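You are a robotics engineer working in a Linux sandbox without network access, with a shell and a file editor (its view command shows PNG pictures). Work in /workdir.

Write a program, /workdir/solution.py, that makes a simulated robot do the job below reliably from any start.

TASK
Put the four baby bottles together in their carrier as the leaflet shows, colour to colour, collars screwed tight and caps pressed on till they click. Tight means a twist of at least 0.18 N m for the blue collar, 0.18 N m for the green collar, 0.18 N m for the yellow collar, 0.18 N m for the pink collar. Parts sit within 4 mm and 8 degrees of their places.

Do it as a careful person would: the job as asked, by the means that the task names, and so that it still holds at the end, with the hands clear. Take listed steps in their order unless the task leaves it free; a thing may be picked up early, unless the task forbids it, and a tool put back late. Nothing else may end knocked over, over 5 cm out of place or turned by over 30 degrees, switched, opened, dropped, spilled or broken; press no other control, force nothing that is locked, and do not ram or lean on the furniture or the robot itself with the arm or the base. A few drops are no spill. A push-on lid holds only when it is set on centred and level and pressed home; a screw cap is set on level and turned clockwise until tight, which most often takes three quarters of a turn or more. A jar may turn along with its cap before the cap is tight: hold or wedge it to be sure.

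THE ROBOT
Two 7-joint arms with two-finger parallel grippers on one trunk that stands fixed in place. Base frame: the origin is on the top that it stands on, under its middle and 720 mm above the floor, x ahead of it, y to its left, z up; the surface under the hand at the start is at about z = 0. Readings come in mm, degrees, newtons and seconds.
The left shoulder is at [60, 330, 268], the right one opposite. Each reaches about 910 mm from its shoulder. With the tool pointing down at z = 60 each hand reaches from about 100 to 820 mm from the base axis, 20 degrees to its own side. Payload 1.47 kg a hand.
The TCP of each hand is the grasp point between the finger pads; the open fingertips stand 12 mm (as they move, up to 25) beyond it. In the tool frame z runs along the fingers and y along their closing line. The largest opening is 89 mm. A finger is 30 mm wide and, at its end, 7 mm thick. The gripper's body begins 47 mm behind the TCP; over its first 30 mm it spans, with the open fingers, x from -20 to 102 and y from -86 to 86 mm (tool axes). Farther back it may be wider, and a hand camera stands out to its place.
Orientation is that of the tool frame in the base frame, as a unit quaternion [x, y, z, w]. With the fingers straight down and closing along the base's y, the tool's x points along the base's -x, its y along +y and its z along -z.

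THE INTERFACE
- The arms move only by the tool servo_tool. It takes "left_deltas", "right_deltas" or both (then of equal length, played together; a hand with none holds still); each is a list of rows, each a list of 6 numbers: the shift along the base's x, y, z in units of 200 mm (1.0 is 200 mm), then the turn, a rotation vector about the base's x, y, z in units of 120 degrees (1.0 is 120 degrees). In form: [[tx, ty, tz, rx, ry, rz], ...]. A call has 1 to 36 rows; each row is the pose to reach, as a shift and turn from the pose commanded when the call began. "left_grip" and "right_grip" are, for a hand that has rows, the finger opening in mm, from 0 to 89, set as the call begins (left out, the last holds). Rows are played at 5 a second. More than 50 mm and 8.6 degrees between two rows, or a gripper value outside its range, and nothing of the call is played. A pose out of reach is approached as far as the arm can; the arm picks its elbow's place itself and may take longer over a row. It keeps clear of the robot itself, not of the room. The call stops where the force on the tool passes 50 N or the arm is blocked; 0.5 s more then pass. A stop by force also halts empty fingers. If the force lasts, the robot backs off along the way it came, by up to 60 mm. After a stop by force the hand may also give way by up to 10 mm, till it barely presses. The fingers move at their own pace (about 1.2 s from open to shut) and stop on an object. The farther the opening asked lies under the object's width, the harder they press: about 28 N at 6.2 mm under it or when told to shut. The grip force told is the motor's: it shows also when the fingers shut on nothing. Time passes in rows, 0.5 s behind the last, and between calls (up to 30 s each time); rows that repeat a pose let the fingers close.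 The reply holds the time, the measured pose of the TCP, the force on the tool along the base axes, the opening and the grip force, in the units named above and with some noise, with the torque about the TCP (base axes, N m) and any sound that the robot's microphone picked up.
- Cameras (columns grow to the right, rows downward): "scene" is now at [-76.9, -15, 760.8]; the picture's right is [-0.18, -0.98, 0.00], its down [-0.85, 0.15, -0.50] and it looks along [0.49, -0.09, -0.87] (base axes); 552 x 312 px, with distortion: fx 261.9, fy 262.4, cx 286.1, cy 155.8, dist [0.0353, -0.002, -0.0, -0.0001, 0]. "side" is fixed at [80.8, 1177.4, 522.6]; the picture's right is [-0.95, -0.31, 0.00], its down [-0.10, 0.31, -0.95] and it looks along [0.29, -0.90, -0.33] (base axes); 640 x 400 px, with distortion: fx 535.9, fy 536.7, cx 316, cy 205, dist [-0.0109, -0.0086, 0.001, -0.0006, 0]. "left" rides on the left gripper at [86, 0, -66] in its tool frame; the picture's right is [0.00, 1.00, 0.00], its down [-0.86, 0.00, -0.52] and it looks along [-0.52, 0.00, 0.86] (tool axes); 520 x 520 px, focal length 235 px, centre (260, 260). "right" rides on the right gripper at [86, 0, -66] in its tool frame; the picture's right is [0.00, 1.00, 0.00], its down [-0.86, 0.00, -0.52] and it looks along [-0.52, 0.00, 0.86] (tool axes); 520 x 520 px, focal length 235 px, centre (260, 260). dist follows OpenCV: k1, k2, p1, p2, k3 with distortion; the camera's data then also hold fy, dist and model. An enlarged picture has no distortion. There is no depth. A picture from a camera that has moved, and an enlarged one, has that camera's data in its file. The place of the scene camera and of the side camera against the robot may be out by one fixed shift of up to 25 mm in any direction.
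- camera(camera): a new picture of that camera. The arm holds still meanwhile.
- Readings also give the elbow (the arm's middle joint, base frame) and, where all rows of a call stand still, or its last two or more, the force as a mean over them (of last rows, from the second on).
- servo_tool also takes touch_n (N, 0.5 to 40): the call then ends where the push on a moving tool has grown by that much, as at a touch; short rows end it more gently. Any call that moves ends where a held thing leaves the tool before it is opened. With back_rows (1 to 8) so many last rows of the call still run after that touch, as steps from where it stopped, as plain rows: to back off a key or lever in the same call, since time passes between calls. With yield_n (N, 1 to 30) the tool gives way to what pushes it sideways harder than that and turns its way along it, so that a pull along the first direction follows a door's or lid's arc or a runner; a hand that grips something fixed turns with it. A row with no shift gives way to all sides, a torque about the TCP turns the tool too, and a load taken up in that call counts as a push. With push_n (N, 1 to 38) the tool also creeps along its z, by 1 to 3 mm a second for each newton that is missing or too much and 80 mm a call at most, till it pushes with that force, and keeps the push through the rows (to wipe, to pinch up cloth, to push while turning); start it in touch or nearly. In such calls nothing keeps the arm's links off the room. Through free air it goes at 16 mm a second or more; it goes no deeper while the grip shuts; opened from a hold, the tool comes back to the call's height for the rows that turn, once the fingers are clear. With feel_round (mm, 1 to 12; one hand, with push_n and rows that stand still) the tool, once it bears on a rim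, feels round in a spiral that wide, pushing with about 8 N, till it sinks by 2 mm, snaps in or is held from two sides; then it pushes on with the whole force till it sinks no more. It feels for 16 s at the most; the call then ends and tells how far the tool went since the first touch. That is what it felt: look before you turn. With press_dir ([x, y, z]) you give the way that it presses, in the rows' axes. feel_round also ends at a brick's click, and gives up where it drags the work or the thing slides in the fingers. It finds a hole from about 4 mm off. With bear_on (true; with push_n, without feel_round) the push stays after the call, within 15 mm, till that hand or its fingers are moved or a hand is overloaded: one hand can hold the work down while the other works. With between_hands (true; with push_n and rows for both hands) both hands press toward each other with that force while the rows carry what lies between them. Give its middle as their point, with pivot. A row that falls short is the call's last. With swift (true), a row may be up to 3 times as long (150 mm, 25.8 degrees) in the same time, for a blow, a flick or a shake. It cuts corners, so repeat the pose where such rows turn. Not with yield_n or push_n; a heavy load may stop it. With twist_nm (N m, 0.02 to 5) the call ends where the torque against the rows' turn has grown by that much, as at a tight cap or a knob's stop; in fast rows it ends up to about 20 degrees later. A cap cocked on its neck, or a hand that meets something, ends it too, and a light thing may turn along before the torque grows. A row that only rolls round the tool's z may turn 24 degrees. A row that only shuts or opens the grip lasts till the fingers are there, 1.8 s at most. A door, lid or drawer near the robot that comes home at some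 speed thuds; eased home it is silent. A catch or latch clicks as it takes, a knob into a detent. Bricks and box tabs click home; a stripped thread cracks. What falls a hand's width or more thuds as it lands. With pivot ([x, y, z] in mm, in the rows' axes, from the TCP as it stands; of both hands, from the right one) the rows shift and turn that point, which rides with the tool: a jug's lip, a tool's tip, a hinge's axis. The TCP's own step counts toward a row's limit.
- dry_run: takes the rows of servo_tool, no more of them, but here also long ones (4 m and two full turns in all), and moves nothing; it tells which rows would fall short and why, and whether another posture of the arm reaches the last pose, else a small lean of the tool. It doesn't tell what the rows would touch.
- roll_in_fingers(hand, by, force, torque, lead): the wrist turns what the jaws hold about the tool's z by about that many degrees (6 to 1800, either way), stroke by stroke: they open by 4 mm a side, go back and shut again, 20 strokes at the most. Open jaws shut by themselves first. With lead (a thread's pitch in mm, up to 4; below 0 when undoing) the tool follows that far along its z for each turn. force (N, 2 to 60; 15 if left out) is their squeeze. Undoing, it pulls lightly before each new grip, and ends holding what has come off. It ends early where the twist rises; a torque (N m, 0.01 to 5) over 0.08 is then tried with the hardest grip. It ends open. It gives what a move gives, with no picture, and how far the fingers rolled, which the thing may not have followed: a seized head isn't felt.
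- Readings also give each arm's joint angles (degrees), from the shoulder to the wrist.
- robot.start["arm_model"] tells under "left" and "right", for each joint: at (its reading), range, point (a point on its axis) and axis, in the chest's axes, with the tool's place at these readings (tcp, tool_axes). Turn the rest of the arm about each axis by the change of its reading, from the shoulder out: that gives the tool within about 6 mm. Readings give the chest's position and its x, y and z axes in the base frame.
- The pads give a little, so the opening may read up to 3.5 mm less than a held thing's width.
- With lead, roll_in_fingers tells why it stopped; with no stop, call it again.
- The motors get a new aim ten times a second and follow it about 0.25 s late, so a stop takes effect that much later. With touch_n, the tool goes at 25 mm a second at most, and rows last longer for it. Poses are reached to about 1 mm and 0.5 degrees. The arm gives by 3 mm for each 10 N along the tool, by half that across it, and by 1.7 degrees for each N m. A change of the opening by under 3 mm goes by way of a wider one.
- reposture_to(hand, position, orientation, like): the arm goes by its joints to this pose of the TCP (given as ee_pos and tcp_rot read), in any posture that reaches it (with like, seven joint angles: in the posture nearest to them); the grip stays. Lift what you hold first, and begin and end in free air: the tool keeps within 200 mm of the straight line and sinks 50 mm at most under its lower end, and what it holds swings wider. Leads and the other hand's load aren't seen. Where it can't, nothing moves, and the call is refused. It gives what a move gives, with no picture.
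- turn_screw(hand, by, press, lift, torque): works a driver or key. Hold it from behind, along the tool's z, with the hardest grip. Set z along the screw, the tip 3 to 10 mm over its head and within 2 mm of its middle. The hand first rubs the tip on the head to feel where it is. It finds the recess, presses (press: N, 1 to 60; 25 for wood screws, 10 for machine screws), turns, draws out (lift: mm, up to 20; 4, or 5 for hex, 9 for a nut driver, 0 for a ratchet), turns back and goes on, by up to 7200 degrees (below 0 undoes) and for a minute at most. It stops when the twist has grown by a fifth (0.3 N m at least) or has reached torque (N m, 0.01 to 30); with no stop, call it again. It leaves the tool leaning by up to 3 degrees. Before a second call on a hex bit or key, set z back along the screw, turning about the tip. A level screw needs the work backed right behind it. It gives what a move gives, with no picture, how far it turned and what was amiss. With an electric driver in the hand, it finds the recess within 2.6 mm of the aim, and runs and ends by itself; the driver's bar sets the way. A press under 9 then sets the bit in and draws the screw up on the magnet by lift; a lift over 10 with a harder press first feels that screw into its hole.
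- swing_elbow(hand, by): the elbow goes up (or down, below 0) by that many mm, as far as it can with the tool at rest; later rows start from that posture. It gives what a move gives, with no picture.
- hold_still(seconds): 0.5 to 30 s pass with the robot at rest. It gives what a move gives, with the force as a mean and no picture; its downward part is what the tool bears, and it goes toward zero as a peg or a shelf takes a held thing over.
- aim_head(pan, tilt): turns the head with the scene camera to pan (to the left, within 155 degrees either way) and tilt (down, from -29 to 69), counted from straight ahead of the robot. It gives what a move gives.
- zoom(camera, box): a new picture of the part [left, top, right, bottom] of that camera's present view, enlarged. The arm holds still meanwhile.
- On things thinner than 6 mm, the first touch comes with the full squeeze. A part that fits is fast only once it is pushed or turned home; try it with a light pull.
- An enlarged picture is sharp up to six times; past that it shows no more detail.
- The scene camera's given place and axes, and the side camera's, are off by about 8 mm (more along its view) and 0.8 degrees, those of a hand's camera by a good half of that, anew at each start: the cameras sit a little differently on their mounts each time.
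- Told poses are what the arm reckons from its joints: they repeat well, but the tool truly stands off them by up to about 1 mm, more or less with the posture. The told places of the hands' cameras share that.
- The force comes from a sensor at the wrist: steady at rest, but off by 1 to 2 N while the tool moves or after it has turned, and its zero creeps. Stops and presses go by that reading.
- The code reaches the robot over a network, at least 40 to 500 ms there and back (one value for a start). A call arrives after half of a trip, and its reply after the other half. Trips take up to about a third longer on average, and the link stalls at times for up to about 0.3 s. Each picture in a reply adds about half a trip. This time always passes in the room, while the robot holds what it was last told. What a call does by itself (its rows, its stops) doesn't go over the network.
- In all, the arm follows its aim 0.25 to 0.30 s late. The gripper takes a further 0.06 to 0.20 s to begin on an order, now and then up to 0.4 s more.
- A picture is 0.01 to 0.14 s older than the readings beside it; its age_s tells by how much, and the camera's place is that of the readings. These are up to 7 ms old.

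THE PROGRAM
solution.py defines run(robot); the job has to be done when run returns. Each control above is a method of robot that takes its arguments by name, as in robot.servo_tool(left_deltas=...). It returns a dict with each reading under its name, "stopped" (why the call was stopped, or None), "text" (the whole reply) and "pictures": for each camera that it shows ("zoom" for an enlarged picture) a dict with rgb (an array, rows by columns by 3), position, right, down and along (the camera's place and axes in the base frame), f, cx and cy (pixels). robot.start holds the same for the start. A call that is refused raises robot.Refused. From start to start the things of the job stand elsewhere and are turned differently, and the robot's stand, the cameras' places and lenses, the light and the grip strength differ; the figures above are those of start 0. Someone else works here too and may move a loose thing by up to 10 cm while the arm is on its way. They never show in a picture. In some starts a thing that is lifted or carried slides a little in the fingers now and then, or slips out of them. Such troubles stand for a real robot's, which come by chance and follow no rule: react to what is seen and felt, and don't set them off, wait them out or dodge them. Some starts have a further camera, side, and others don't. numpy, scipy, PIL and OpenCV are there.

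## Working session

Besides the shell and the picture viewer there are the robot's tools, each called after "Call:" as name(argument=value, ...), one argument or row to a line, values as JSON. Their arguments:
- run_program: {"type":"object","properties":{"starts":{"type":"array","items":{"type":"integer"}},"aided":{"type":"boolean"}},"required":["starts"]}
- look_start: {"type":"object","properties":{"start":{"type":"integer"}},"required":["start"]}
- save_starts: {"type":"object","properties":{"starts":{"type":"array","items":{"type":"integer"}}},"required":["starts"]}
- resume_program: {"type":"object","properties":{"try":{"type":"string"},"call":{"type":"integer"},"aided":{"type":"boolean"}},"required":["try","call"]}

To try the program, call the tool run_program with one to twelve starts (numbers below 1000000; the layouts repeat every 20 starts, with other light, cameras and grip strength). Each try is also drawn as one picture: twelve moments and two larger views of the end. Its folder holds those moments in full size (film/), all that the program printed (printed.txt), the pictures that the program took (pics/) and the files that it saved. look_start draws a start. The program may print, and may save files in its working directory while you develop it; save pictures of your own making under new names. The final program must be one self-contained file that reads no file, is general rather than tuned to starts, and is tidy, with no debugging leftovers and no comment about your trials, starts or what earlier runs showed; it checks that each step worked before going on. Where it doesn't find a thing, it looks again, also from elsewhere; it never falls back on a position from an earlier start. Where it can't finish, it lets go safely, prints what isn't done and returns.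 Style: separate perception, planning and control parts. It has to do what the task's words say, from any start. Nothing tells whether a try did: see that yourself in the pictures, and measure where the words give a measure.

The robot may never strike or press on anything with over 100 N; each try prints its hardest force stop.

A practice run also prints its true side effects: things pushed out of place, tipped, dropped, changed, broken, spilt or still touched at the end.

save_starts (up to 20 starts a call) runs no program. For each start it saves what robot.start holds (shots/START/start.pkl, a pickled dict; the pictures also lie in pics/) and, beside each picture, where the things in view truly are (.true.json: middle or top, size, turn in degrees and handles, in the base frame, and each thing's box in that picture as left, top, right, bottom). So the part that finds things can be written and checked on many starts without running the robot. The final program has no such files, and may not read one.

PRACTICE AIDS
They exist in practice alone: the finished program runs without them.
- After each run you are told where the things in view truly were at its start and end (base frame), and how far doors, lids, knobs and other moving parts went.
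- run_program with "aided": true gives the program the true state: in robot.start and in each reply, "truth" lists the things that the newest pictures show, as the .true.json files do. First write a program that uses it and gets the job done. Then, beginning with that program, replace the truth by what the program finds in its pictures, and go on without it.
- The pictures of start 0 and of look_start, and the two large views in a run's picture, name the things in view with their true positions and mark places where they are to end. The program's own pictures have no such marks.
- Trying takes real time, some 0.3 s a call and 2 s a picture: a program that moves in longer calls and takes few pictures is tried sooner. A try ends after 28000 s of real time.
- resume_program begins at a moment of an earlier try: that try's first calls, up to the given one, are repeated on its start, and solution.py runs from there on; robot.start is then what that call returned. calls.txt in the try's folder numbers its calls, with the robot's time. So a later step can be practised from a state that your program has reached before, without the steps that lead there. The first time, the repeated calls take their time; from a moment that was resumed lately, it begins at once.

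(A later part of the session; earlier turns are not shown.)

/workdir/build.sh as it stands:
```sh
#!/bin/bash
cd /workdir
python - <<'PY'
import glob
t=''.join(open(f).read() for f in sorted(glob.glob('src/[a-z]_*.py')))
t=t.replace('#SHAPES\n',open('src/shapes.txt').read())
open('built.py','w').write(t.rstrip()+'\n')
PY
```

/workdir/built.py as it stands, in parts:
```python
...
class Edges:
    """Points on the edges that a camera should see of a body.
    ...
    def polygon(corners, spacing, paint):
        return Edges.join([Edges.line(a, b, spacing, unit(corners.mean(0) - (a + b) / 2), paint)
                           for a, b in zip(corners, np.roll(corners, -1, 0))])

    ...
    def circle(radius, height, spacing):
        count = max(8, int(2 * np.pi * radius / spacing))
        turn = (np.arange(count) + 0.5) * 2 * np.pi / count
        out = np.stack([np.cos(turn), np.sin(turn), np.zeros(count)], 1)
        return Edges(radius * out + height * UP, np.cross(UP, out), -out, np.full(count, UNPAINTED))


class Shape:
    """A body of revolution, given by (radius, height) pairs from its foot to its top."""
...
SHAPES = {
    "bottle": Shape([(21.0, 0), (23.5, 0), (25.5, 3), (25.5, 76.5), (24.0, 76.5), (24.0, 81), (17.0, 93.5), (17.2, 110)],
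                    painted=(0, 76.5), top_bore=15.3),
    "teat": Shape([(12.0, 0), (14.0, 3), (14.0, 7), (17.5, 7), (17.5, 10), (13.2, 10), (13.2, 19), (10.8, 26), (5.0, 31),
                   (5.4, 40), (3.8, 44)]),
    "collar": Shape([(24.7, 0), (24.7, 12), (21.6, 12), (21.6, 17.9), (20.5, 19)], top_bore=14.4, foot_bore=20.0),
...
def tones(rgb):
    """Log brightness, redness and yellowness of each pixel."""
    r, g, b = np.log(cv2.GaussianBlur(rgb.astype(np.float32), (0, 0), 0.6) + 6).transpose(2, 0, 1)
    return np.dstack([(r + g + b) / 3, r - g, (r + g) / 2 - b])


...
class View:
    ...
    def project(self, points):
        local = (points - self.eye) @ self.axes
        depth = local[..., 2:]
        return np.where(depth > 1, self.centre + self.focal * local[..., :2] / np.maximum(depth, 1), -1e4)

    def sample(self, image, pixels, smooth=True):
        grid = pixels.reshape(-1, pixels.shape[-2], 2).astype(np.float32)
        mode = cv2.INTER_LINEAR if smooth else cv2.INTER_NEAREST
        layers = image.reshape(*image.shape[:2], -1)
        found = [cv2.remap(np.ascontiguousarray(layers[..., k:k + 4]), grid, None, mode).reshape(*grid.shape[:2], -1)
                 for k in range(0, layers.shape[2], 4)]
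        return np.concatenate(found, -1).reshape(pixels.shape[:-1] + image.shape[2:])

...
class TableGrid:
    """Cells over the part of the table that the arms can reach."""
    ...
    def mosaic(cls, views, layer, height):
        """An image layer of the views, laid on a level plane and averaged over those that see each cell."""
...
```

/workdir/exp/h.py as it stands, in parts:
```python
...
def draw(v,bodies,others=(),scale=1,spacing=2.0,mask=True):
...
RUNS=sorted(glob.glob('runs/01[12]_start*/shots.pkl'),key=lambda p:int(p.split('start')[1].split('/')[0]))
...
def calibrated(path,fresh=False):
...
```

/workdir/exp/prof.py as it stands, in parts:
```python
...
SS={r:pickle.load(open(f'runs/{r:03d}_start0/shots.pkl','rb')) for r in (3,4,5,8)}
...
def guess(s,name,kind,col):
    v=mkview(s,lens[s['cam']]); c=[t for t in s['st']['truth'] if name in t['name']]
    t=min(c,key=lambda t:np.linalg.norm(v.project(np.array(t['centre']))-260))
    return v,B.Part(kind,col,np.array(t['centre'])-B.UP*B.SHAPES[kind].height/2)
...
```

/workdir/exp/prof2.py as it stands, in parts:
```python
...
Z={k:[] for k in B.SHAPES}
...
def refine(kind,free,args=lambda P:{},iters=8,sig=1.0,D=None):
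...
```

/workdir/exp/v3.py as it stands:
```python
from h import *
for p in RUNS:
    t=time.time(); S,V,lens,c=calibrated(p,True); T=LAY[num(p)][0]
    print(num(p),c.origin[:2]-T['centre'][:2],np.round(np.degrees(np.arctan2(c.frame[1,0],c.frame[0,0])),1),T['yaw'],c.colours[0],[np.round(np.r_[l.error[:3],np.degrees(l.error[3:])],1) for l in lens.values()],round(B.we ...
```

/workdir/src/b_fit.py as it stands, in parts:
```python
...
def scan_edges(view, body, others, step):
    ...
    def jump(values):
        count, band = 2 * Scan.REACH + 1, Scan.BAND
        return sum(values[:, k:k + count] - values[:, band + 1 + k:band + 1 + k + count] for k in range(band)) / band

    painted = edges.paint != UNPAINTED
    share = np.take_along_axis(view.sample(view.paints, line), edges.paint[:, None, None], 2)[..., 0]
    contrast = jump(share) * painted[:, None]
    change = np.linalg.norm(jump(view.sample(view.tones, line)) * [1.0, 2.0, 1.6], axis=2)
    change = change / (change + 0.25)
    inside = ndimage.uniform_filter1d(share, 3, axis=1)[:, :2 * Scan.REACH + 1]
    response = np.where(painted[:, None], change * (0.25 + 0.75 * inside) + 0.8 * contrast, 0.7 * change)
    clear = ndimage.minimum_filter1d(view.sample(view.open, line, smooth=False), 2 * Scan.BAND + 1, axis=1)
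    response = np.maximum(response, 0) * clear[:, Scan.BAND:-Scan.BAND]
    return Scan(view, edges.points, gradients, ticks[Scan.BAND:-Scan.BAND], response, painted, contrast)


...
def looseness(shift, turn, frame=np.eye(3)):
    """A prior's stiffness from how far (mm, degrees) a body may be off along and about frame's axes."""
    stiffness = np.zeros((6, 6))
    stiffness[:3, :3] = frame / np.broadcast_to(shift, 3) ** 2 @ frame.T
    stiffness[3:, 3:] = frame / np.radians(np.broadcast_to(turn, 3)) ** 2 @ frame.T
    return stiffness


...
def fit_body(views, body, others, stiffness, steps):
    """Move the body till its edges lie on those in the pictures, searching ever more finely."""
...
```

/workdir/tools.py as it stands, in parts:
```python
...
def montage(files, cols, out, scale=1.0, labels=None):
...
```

View /workdir/view/a.png

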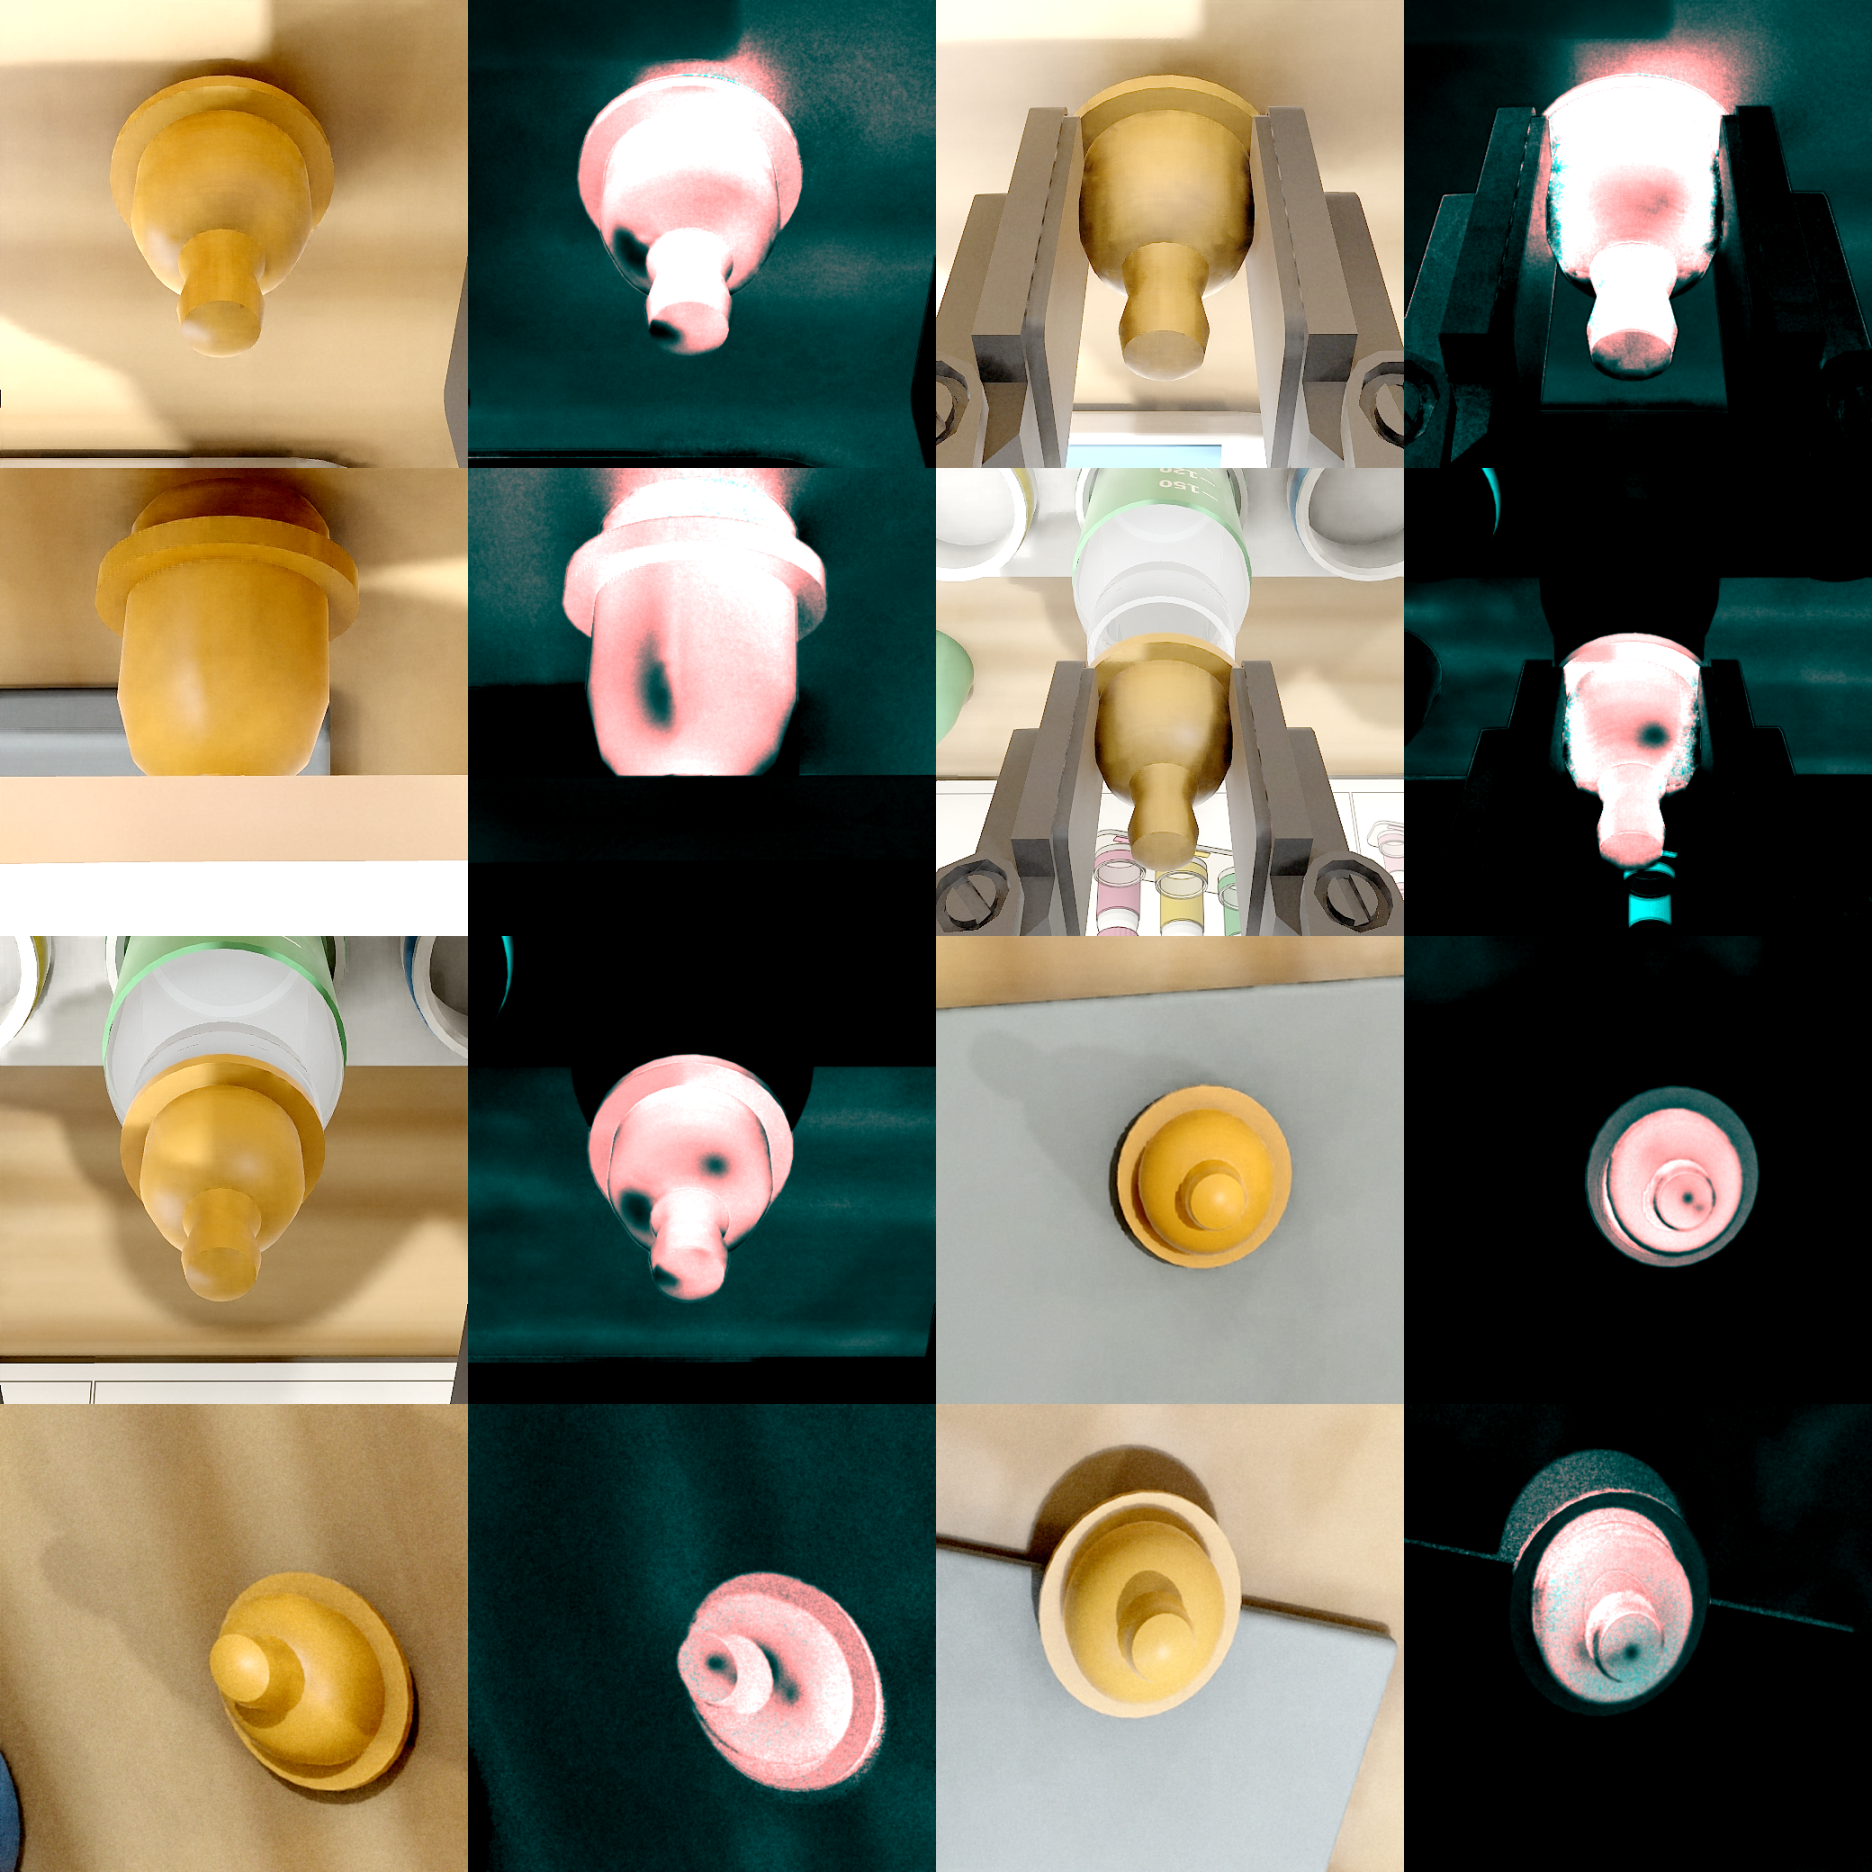

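```bash
cd /workdir && python - <<'E'
t=open('src/b_fit.py').read()
t=t.replace('''    change = change / (change + 0.25)
''','''    change = change / (change + 0.1 + 0.15 * min(step, 1.0))
''').replace('''    response = np.where(painted[:, None], change * (0.25 + 0.75 * inside) + 0.8 * contrast, 0.7 * change)
''','''    trust = painted[:, None] * np.clip(step, 0.3, 1.0)
    response = trust * (change * (0.25 + 0.75 * inside) + 0.8 * contrast) + (1 - trust) * 0.7 * change
''')
open('src/b_fit.py','w').write(t)
E
./build.sh; cat > exp/prof4.py <<'E'
from prof2 import *
from v5b import enh
B.SHAPES['teat']=B.Shape([(12.5,0),(14,3),(14,7),(17.5,7),(17.5,10.5),(13.2,10.5),(13.2,20),(11.3,26),(5.7,31),(5.1,35),(5.9,39),(5,42),(2,44)])
for x in Z['teat']: x[1]=B.fit_body([x[0]],x[1],x[0].others,B.looseness([3,3,.5],.1),(.7,.4,.3))
ex=[]
for r,i in [(3,9),(3,10),(4,0),(4,5)]:
    v,p=prof.guess(prof.SS[r][i],*prof.T); v.others=[]
    if (r,i)==(4,5):
        d=p.origin-[0,0,8]; d[:2]=0; v.eye=v.eye-d; p.origin=p.origin-d
    ex.append([v,B.fit_body([v],p,[],B.looseness([3,3,.5],.1),(.5,.3,.25))])
r=lambda *j:[(i,0) for i in j]; z=lambda *j:[(i,1) for i in j]
D=ex*4+Z['teat']
refine('teat',[r(1),r(2,3),z(5,6),r(6),r(7),z(7),r(8),z(8),r(9),z(9),r(10),z(10),r(11),z(11),r(12),z(12)],D=D,sig=.7)
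for x in ex+Z['teat']: x[0].rgb=enh(x[0].rgb)
tools.montage([draw(v,[p],spacing=2,mask=False) for v,p in ex+Z['teat'][3::7][:4]],4,'view/a.png',scale=.9)
E
cat > exp/v5b.py <<'E'
import numpy as np
def enh(im):
    x=np.log(im.astype(np.float32)+6); lo,hi=np.percentile(x[130:390,130:390],[1,99.5]); return np.clip((x-lo)/(hi-lo)*255,0,255).astype(np.uint8)
E
python exp/prof4.py
```

```text
teat [[0.0, 0.0], [12.1, 0.0], [14.6, 3.0], [14.6, 7.0], [17.5, 7.0], [17.5, 10.0], [13.3, 10.0], [13.2, 19.4], [12.0, 23.8], [6.0, 29.2], [5.0, 35.0], [5.9, 38.3], [5.0, 41.4], [2.0, 44.0], [0.0, 44.0]]
```

View /workdir/view/a.png

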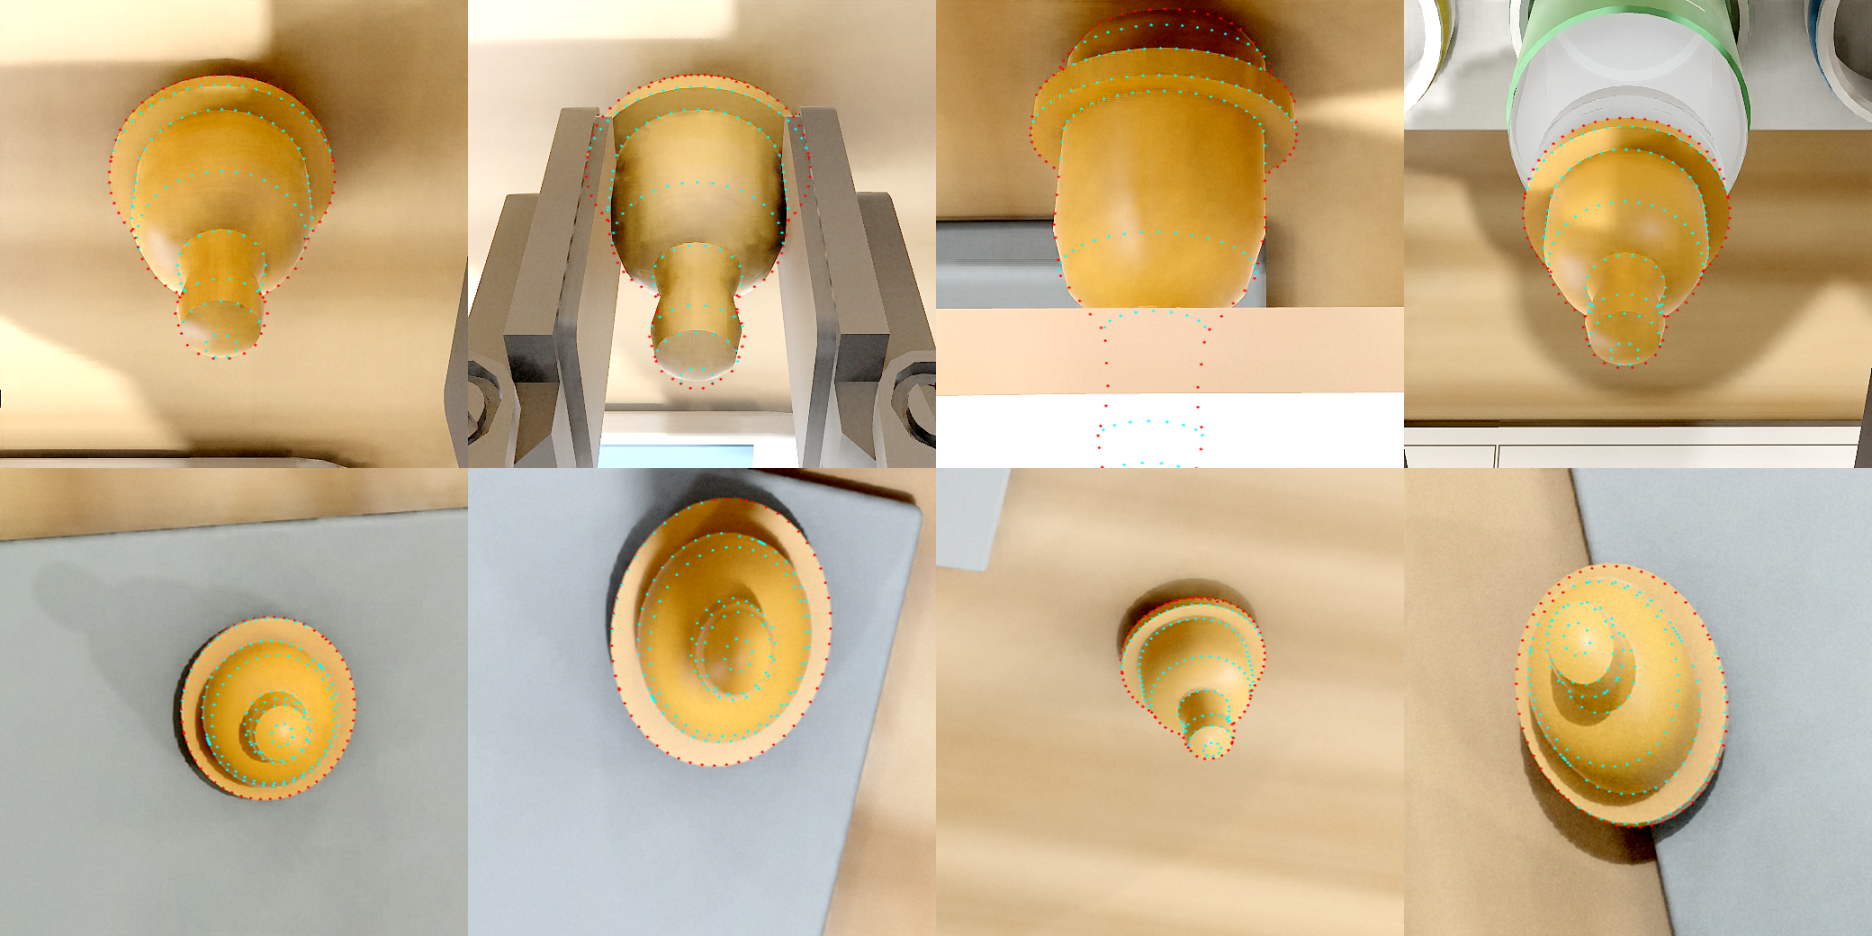

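```bash
cd /workdir && cat > src/shapes.txt <<'E'
SHAPES = {
    "bottle": Shape([(23.5, 0), (25.5, 3), (25.5, 76.5), (24.0, 76.5), (24.0, 79), (22.6, 84), (17.0, 93.5), (17.2, 110)],
                    painted=(0, 76.5), top_bore=15.3, foot_bore=20.5),
    "teat": Shape([(12.1, 0), (14.5, 3), (14.5, 7), (17.5, 7), (17.5, 10), (13.2, 10), (13.2, 19), (11.6, 24), (8.8, 27.3),
                   (5.7, 29.3), (4.9, 35), (5.7, 38.5), (5.0, 41.3), (1.5, 43.7)]),
    "collar": Shape([(24.7, 0), (24.7, 12), (21.6, 12), (21.6, 17.9), (20.5, 19)], top_bore=14.4, foot_bore=20.0),
    "cap": Shape([(24.8, 0), (24.9, 26.4), (22.2, 38), (16.0, 46)], foot_bore=22.0),
}
WELL = Shape([(31.0, 0), (31.0, 8.3), (31.0, 19.1), (31.0, 22)], painted=(8.3, 19.1), top_bore=28.4)
E
./build.sh; python exp/v3.py | cut -c1-32 | tr '\n' ';'; cat > exp/v6.py <<'E'
from h import *
ims=[]
for p in [RUNS[i] for i in (1,4,8,11)]:
    S,V,lens,c=calibrated(p); V=[v for v in V if v.focal<240]
    m=B.TableGrid.mosaic(V,lambda v:v.rgb.astype(np.float32),0).astype(np.uint8)
    def wood(v):
        r,y=v.tones[...,1],v.tones[...,2]
        return np.dstack([(abs(r-.3*y)<.09)&(abs(y)<.25),(r-.3*y>.25),(y<-.35)]).astype(np.float32)
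    w=B.TableGrid.mosaic(V,wood,0)
    for x in (m,(w*255).astype(np.uint8)):
        x=x.copy(); x[np.abs(B.TableGrid.X%100)<1,::3]=255; x[::3,np.abs(B.TableGrid.Y%100)<1]=255; ims.append(x[::-1,::-1])
tools.montage(ims,2,'view/a.png',scale=2)
E
python exp/v6.py
```

```text
0 [2.82 0.11] 90.0 -90.0 pink [a;1 [3.3  0.05] 90.0 -90.0 pink [a;2 [3.25 0.08] 90.0 -90.0 pink [a;3 [3.51 0.75] 90.2 -90.0 pink [a;4 [2.22 0.22] 87.7 -92.0 pink [a;5 [ 2.81 -0.42] 85.3 -95.0 pink ;7 [ 2.75 -1.47] 85.4 -95.0 pink ;8 [ 2.53 -0.35] 86.4 -94.0 pink ;9 [ 2.63 -0.4 ] 91.9 -88.0 pink ;10 [ 2.61 -0.  ] 91.0 -89.0 pink;11 [3.59 0.46] 89.9 -90.0 pink [;12 [ 1.94 -0.92] 89.5 -90.0 pink;14 [3.7  0.41] 89.1 -91.0 pink [;15 [ 3.43 -0.04] 83.0 -97.0 pink;17 [2.38 0.37] 90.0 -90.0 pink [;
```

View /workdir/view/a.png

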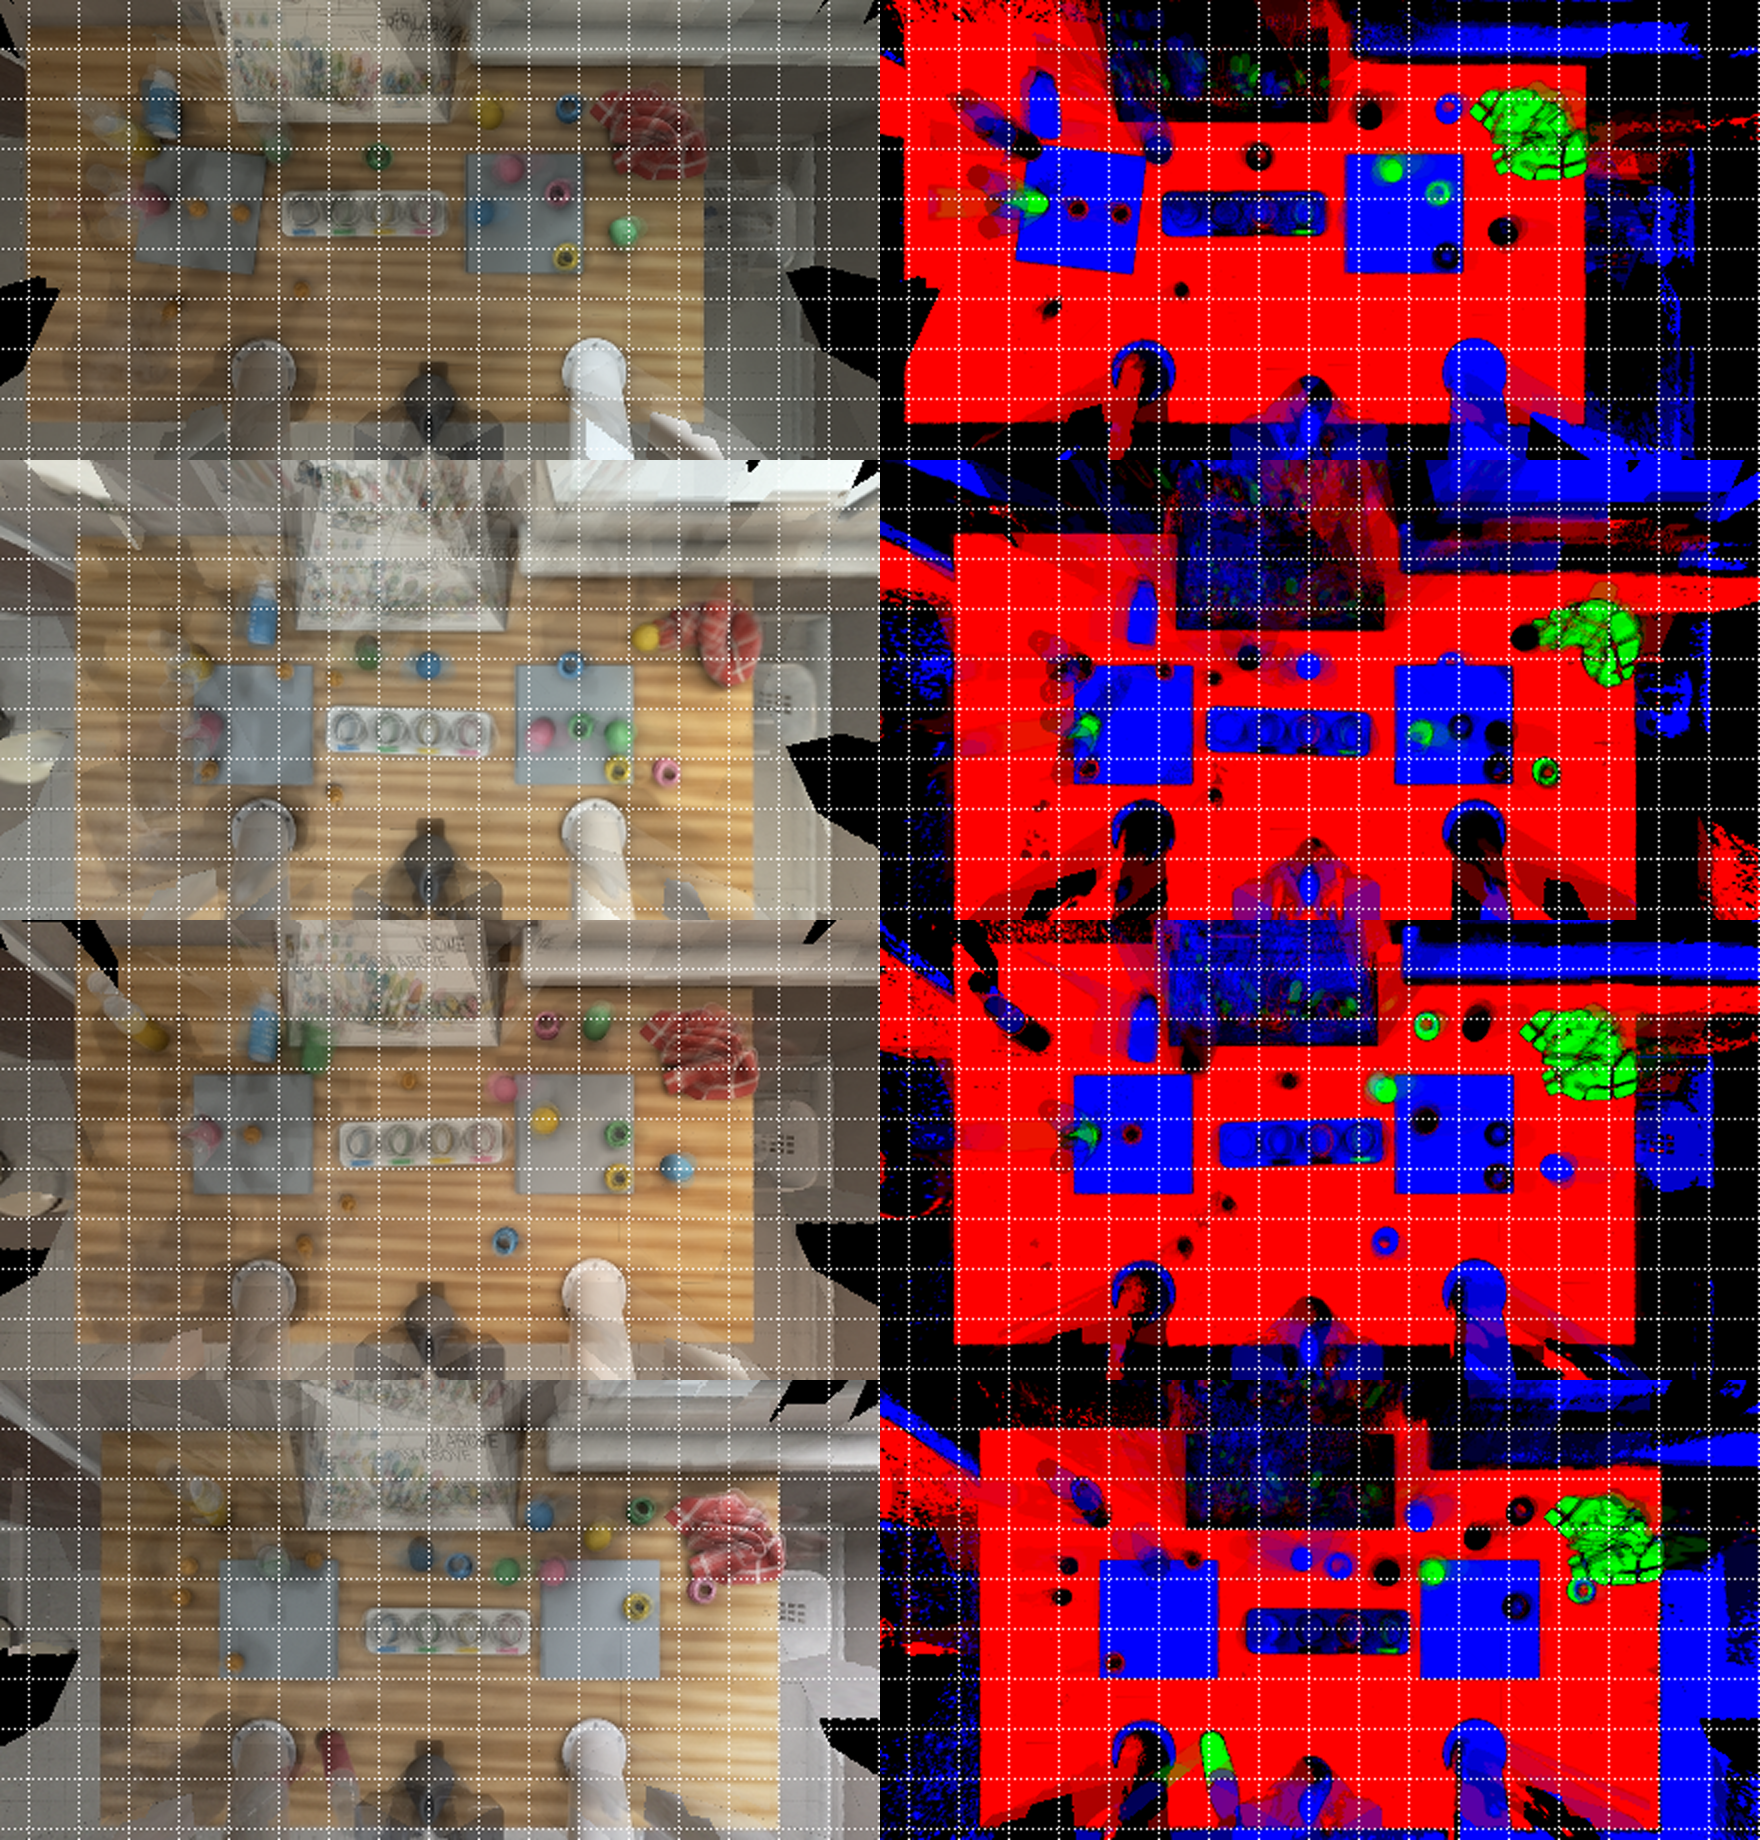

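```bash
cd /workdir && cat > exp/v7.py <<'E'
from h import *
ims=[]
for p,lx,ly in [(RUNS[4],458,55),(RUNS[8],547,68)]:
  S,V,lens,c=calibrated(p); V=[v for v in V if v.focal<240]
  for ys in (np.arange(-420,-300,10.),np.arange(-150,150,10.),np.arange(280,400,10.)):
    x,z=np.meshgrid(np.arange(-40,300,.6)+lx,np.arange(320,-20,-.6)); im=np.zeros(x.shape+(3,))
    for k,v in enumerate(V):
        tot=0;n=1e-6
        for y in ys:
            px=v.project(np.dstack([x,x*0+y+ly,z])); w=v.sample(v.open,px,False)>0; tot=tot+v.sample(v.tones[...,0]-.5*v.tones[...,2],px)*w; n=n+w
        a=(tot/n).astype(np.float32); g=np.hypot(cv2.Sobel(a,-1,1,0),cv2.Sobel(a,-1,0,1))*cv2.erode((n>3).astype(np.uint8),np.ones((9,9)))
        im+=np.clip(g*2.5,0,1)[...,None]*np.array([(1,0,0),(1,0,0),(0,1,0),(0,1,0),(0,0,1),(0,0,1),(.7,.7,0),(.7,.7,0),(.7,0,.7),(.7,0,.7)][k])
    im=(np.clip(im,0,1)*255).astype(np.uint8)
    im[(abs(z[:,0]%50)<.6),::4]=255; im[::4,abs((x[0]-lx)%50)<.6]=255; ims.append(im)
tools.montage(ims,3,'view/a.png')
E
python exp/v7.py
```

```text
(no output)
```

View /workdir/view/a.png

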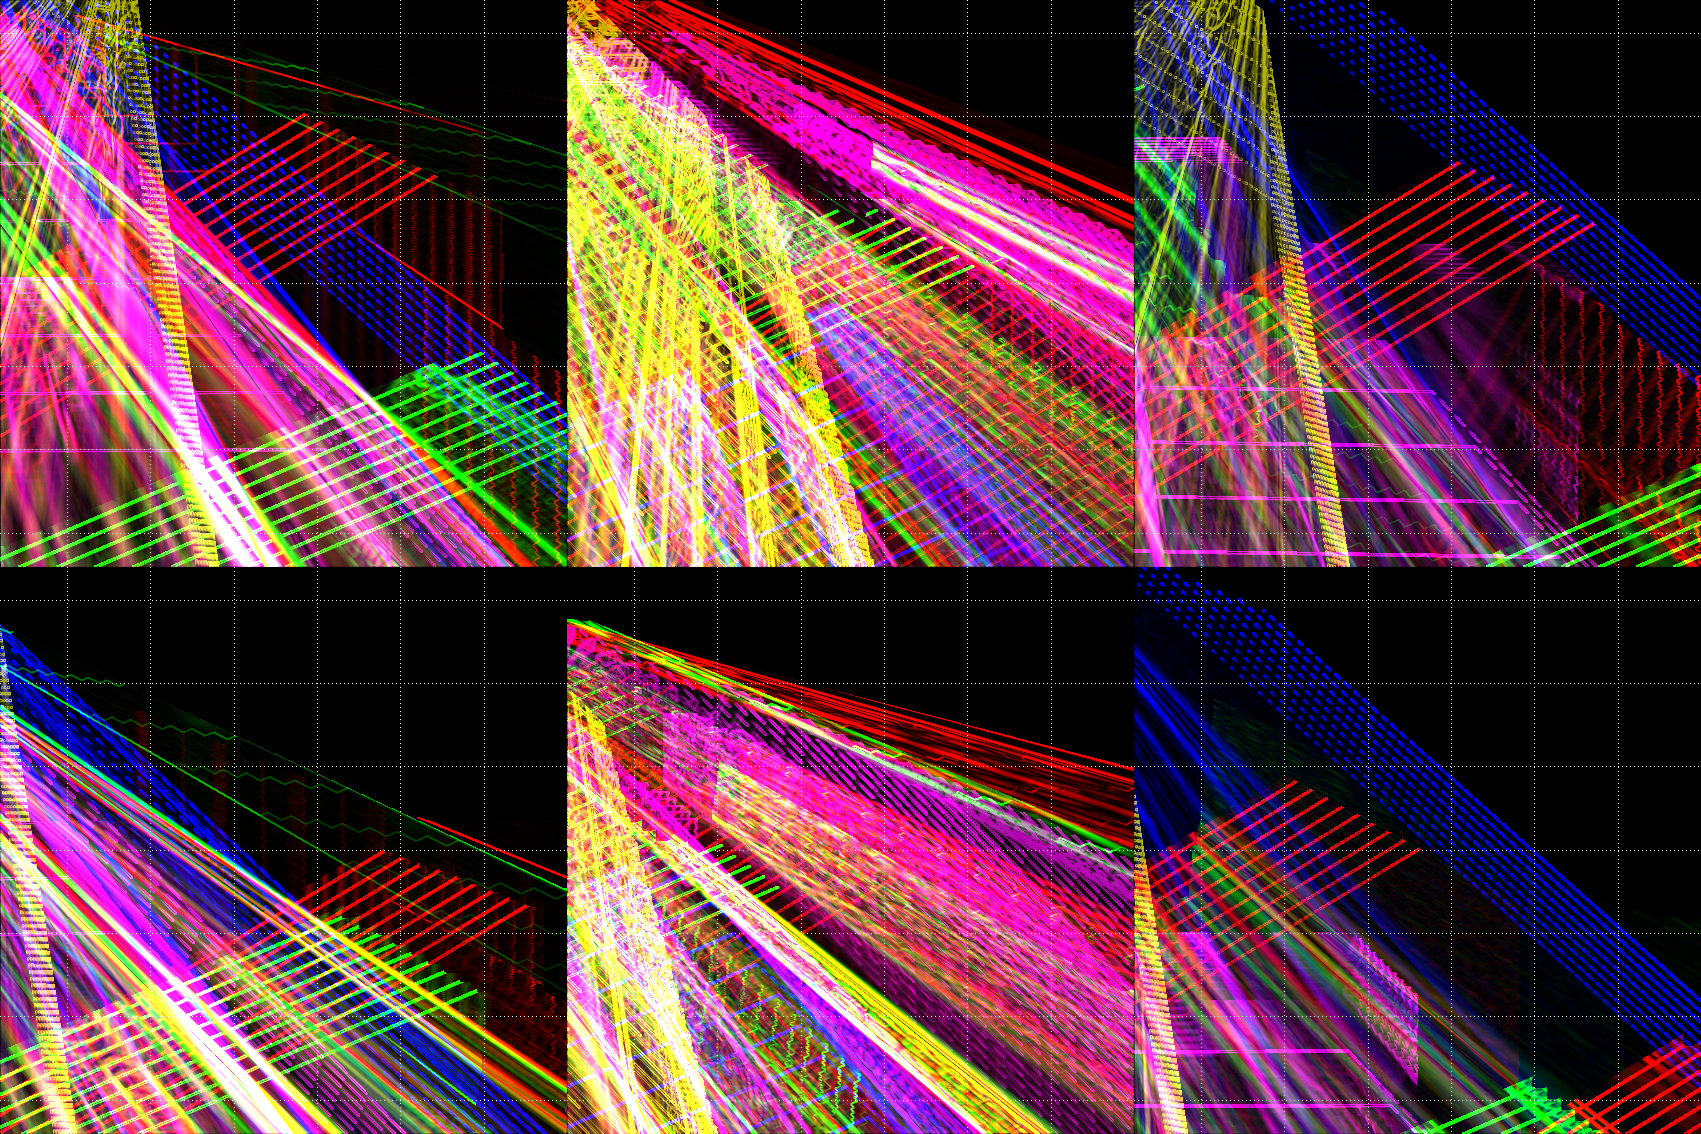

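```bash
cd /workdir && cat > exp/v8.py <<'E'
from h import *
S,V,lens,c=calibrated(RUNS[8]); ims=[]
for s,v in zip(S,V):
    if (s['cam'],s['tag']) in [('right','start'),('right','survey3'),('left','start')]:
        im=cv2.resize(v.rgb,None,fx=1.25,fy=1.25)
        a=np.radians(30); W=210; H=297; o=np.array([547,68,0.]); u=np.array([np.sin(a),0,np.cos(a)])*H
        for P in [np.array([o+[0,W,0],o-[0,W,0],o-[0,W,0]+u,o+[0,W,0]+u]),np.array([[662,-185,0],[662,-500,0],[740,-500,0],[740,-185,0.]])]:
            e=B.Edges.polygon(P,10,0)
            for p in v.project(e.points)*1.25: cv2.circle(im,(int(p[0]),int(p[1])),1,(255,0,0),-1)
        ims.append(im)
tools.montage(ims,3,'view/a.png')
E
python exp/v8.py
```

```text
(no output)
```

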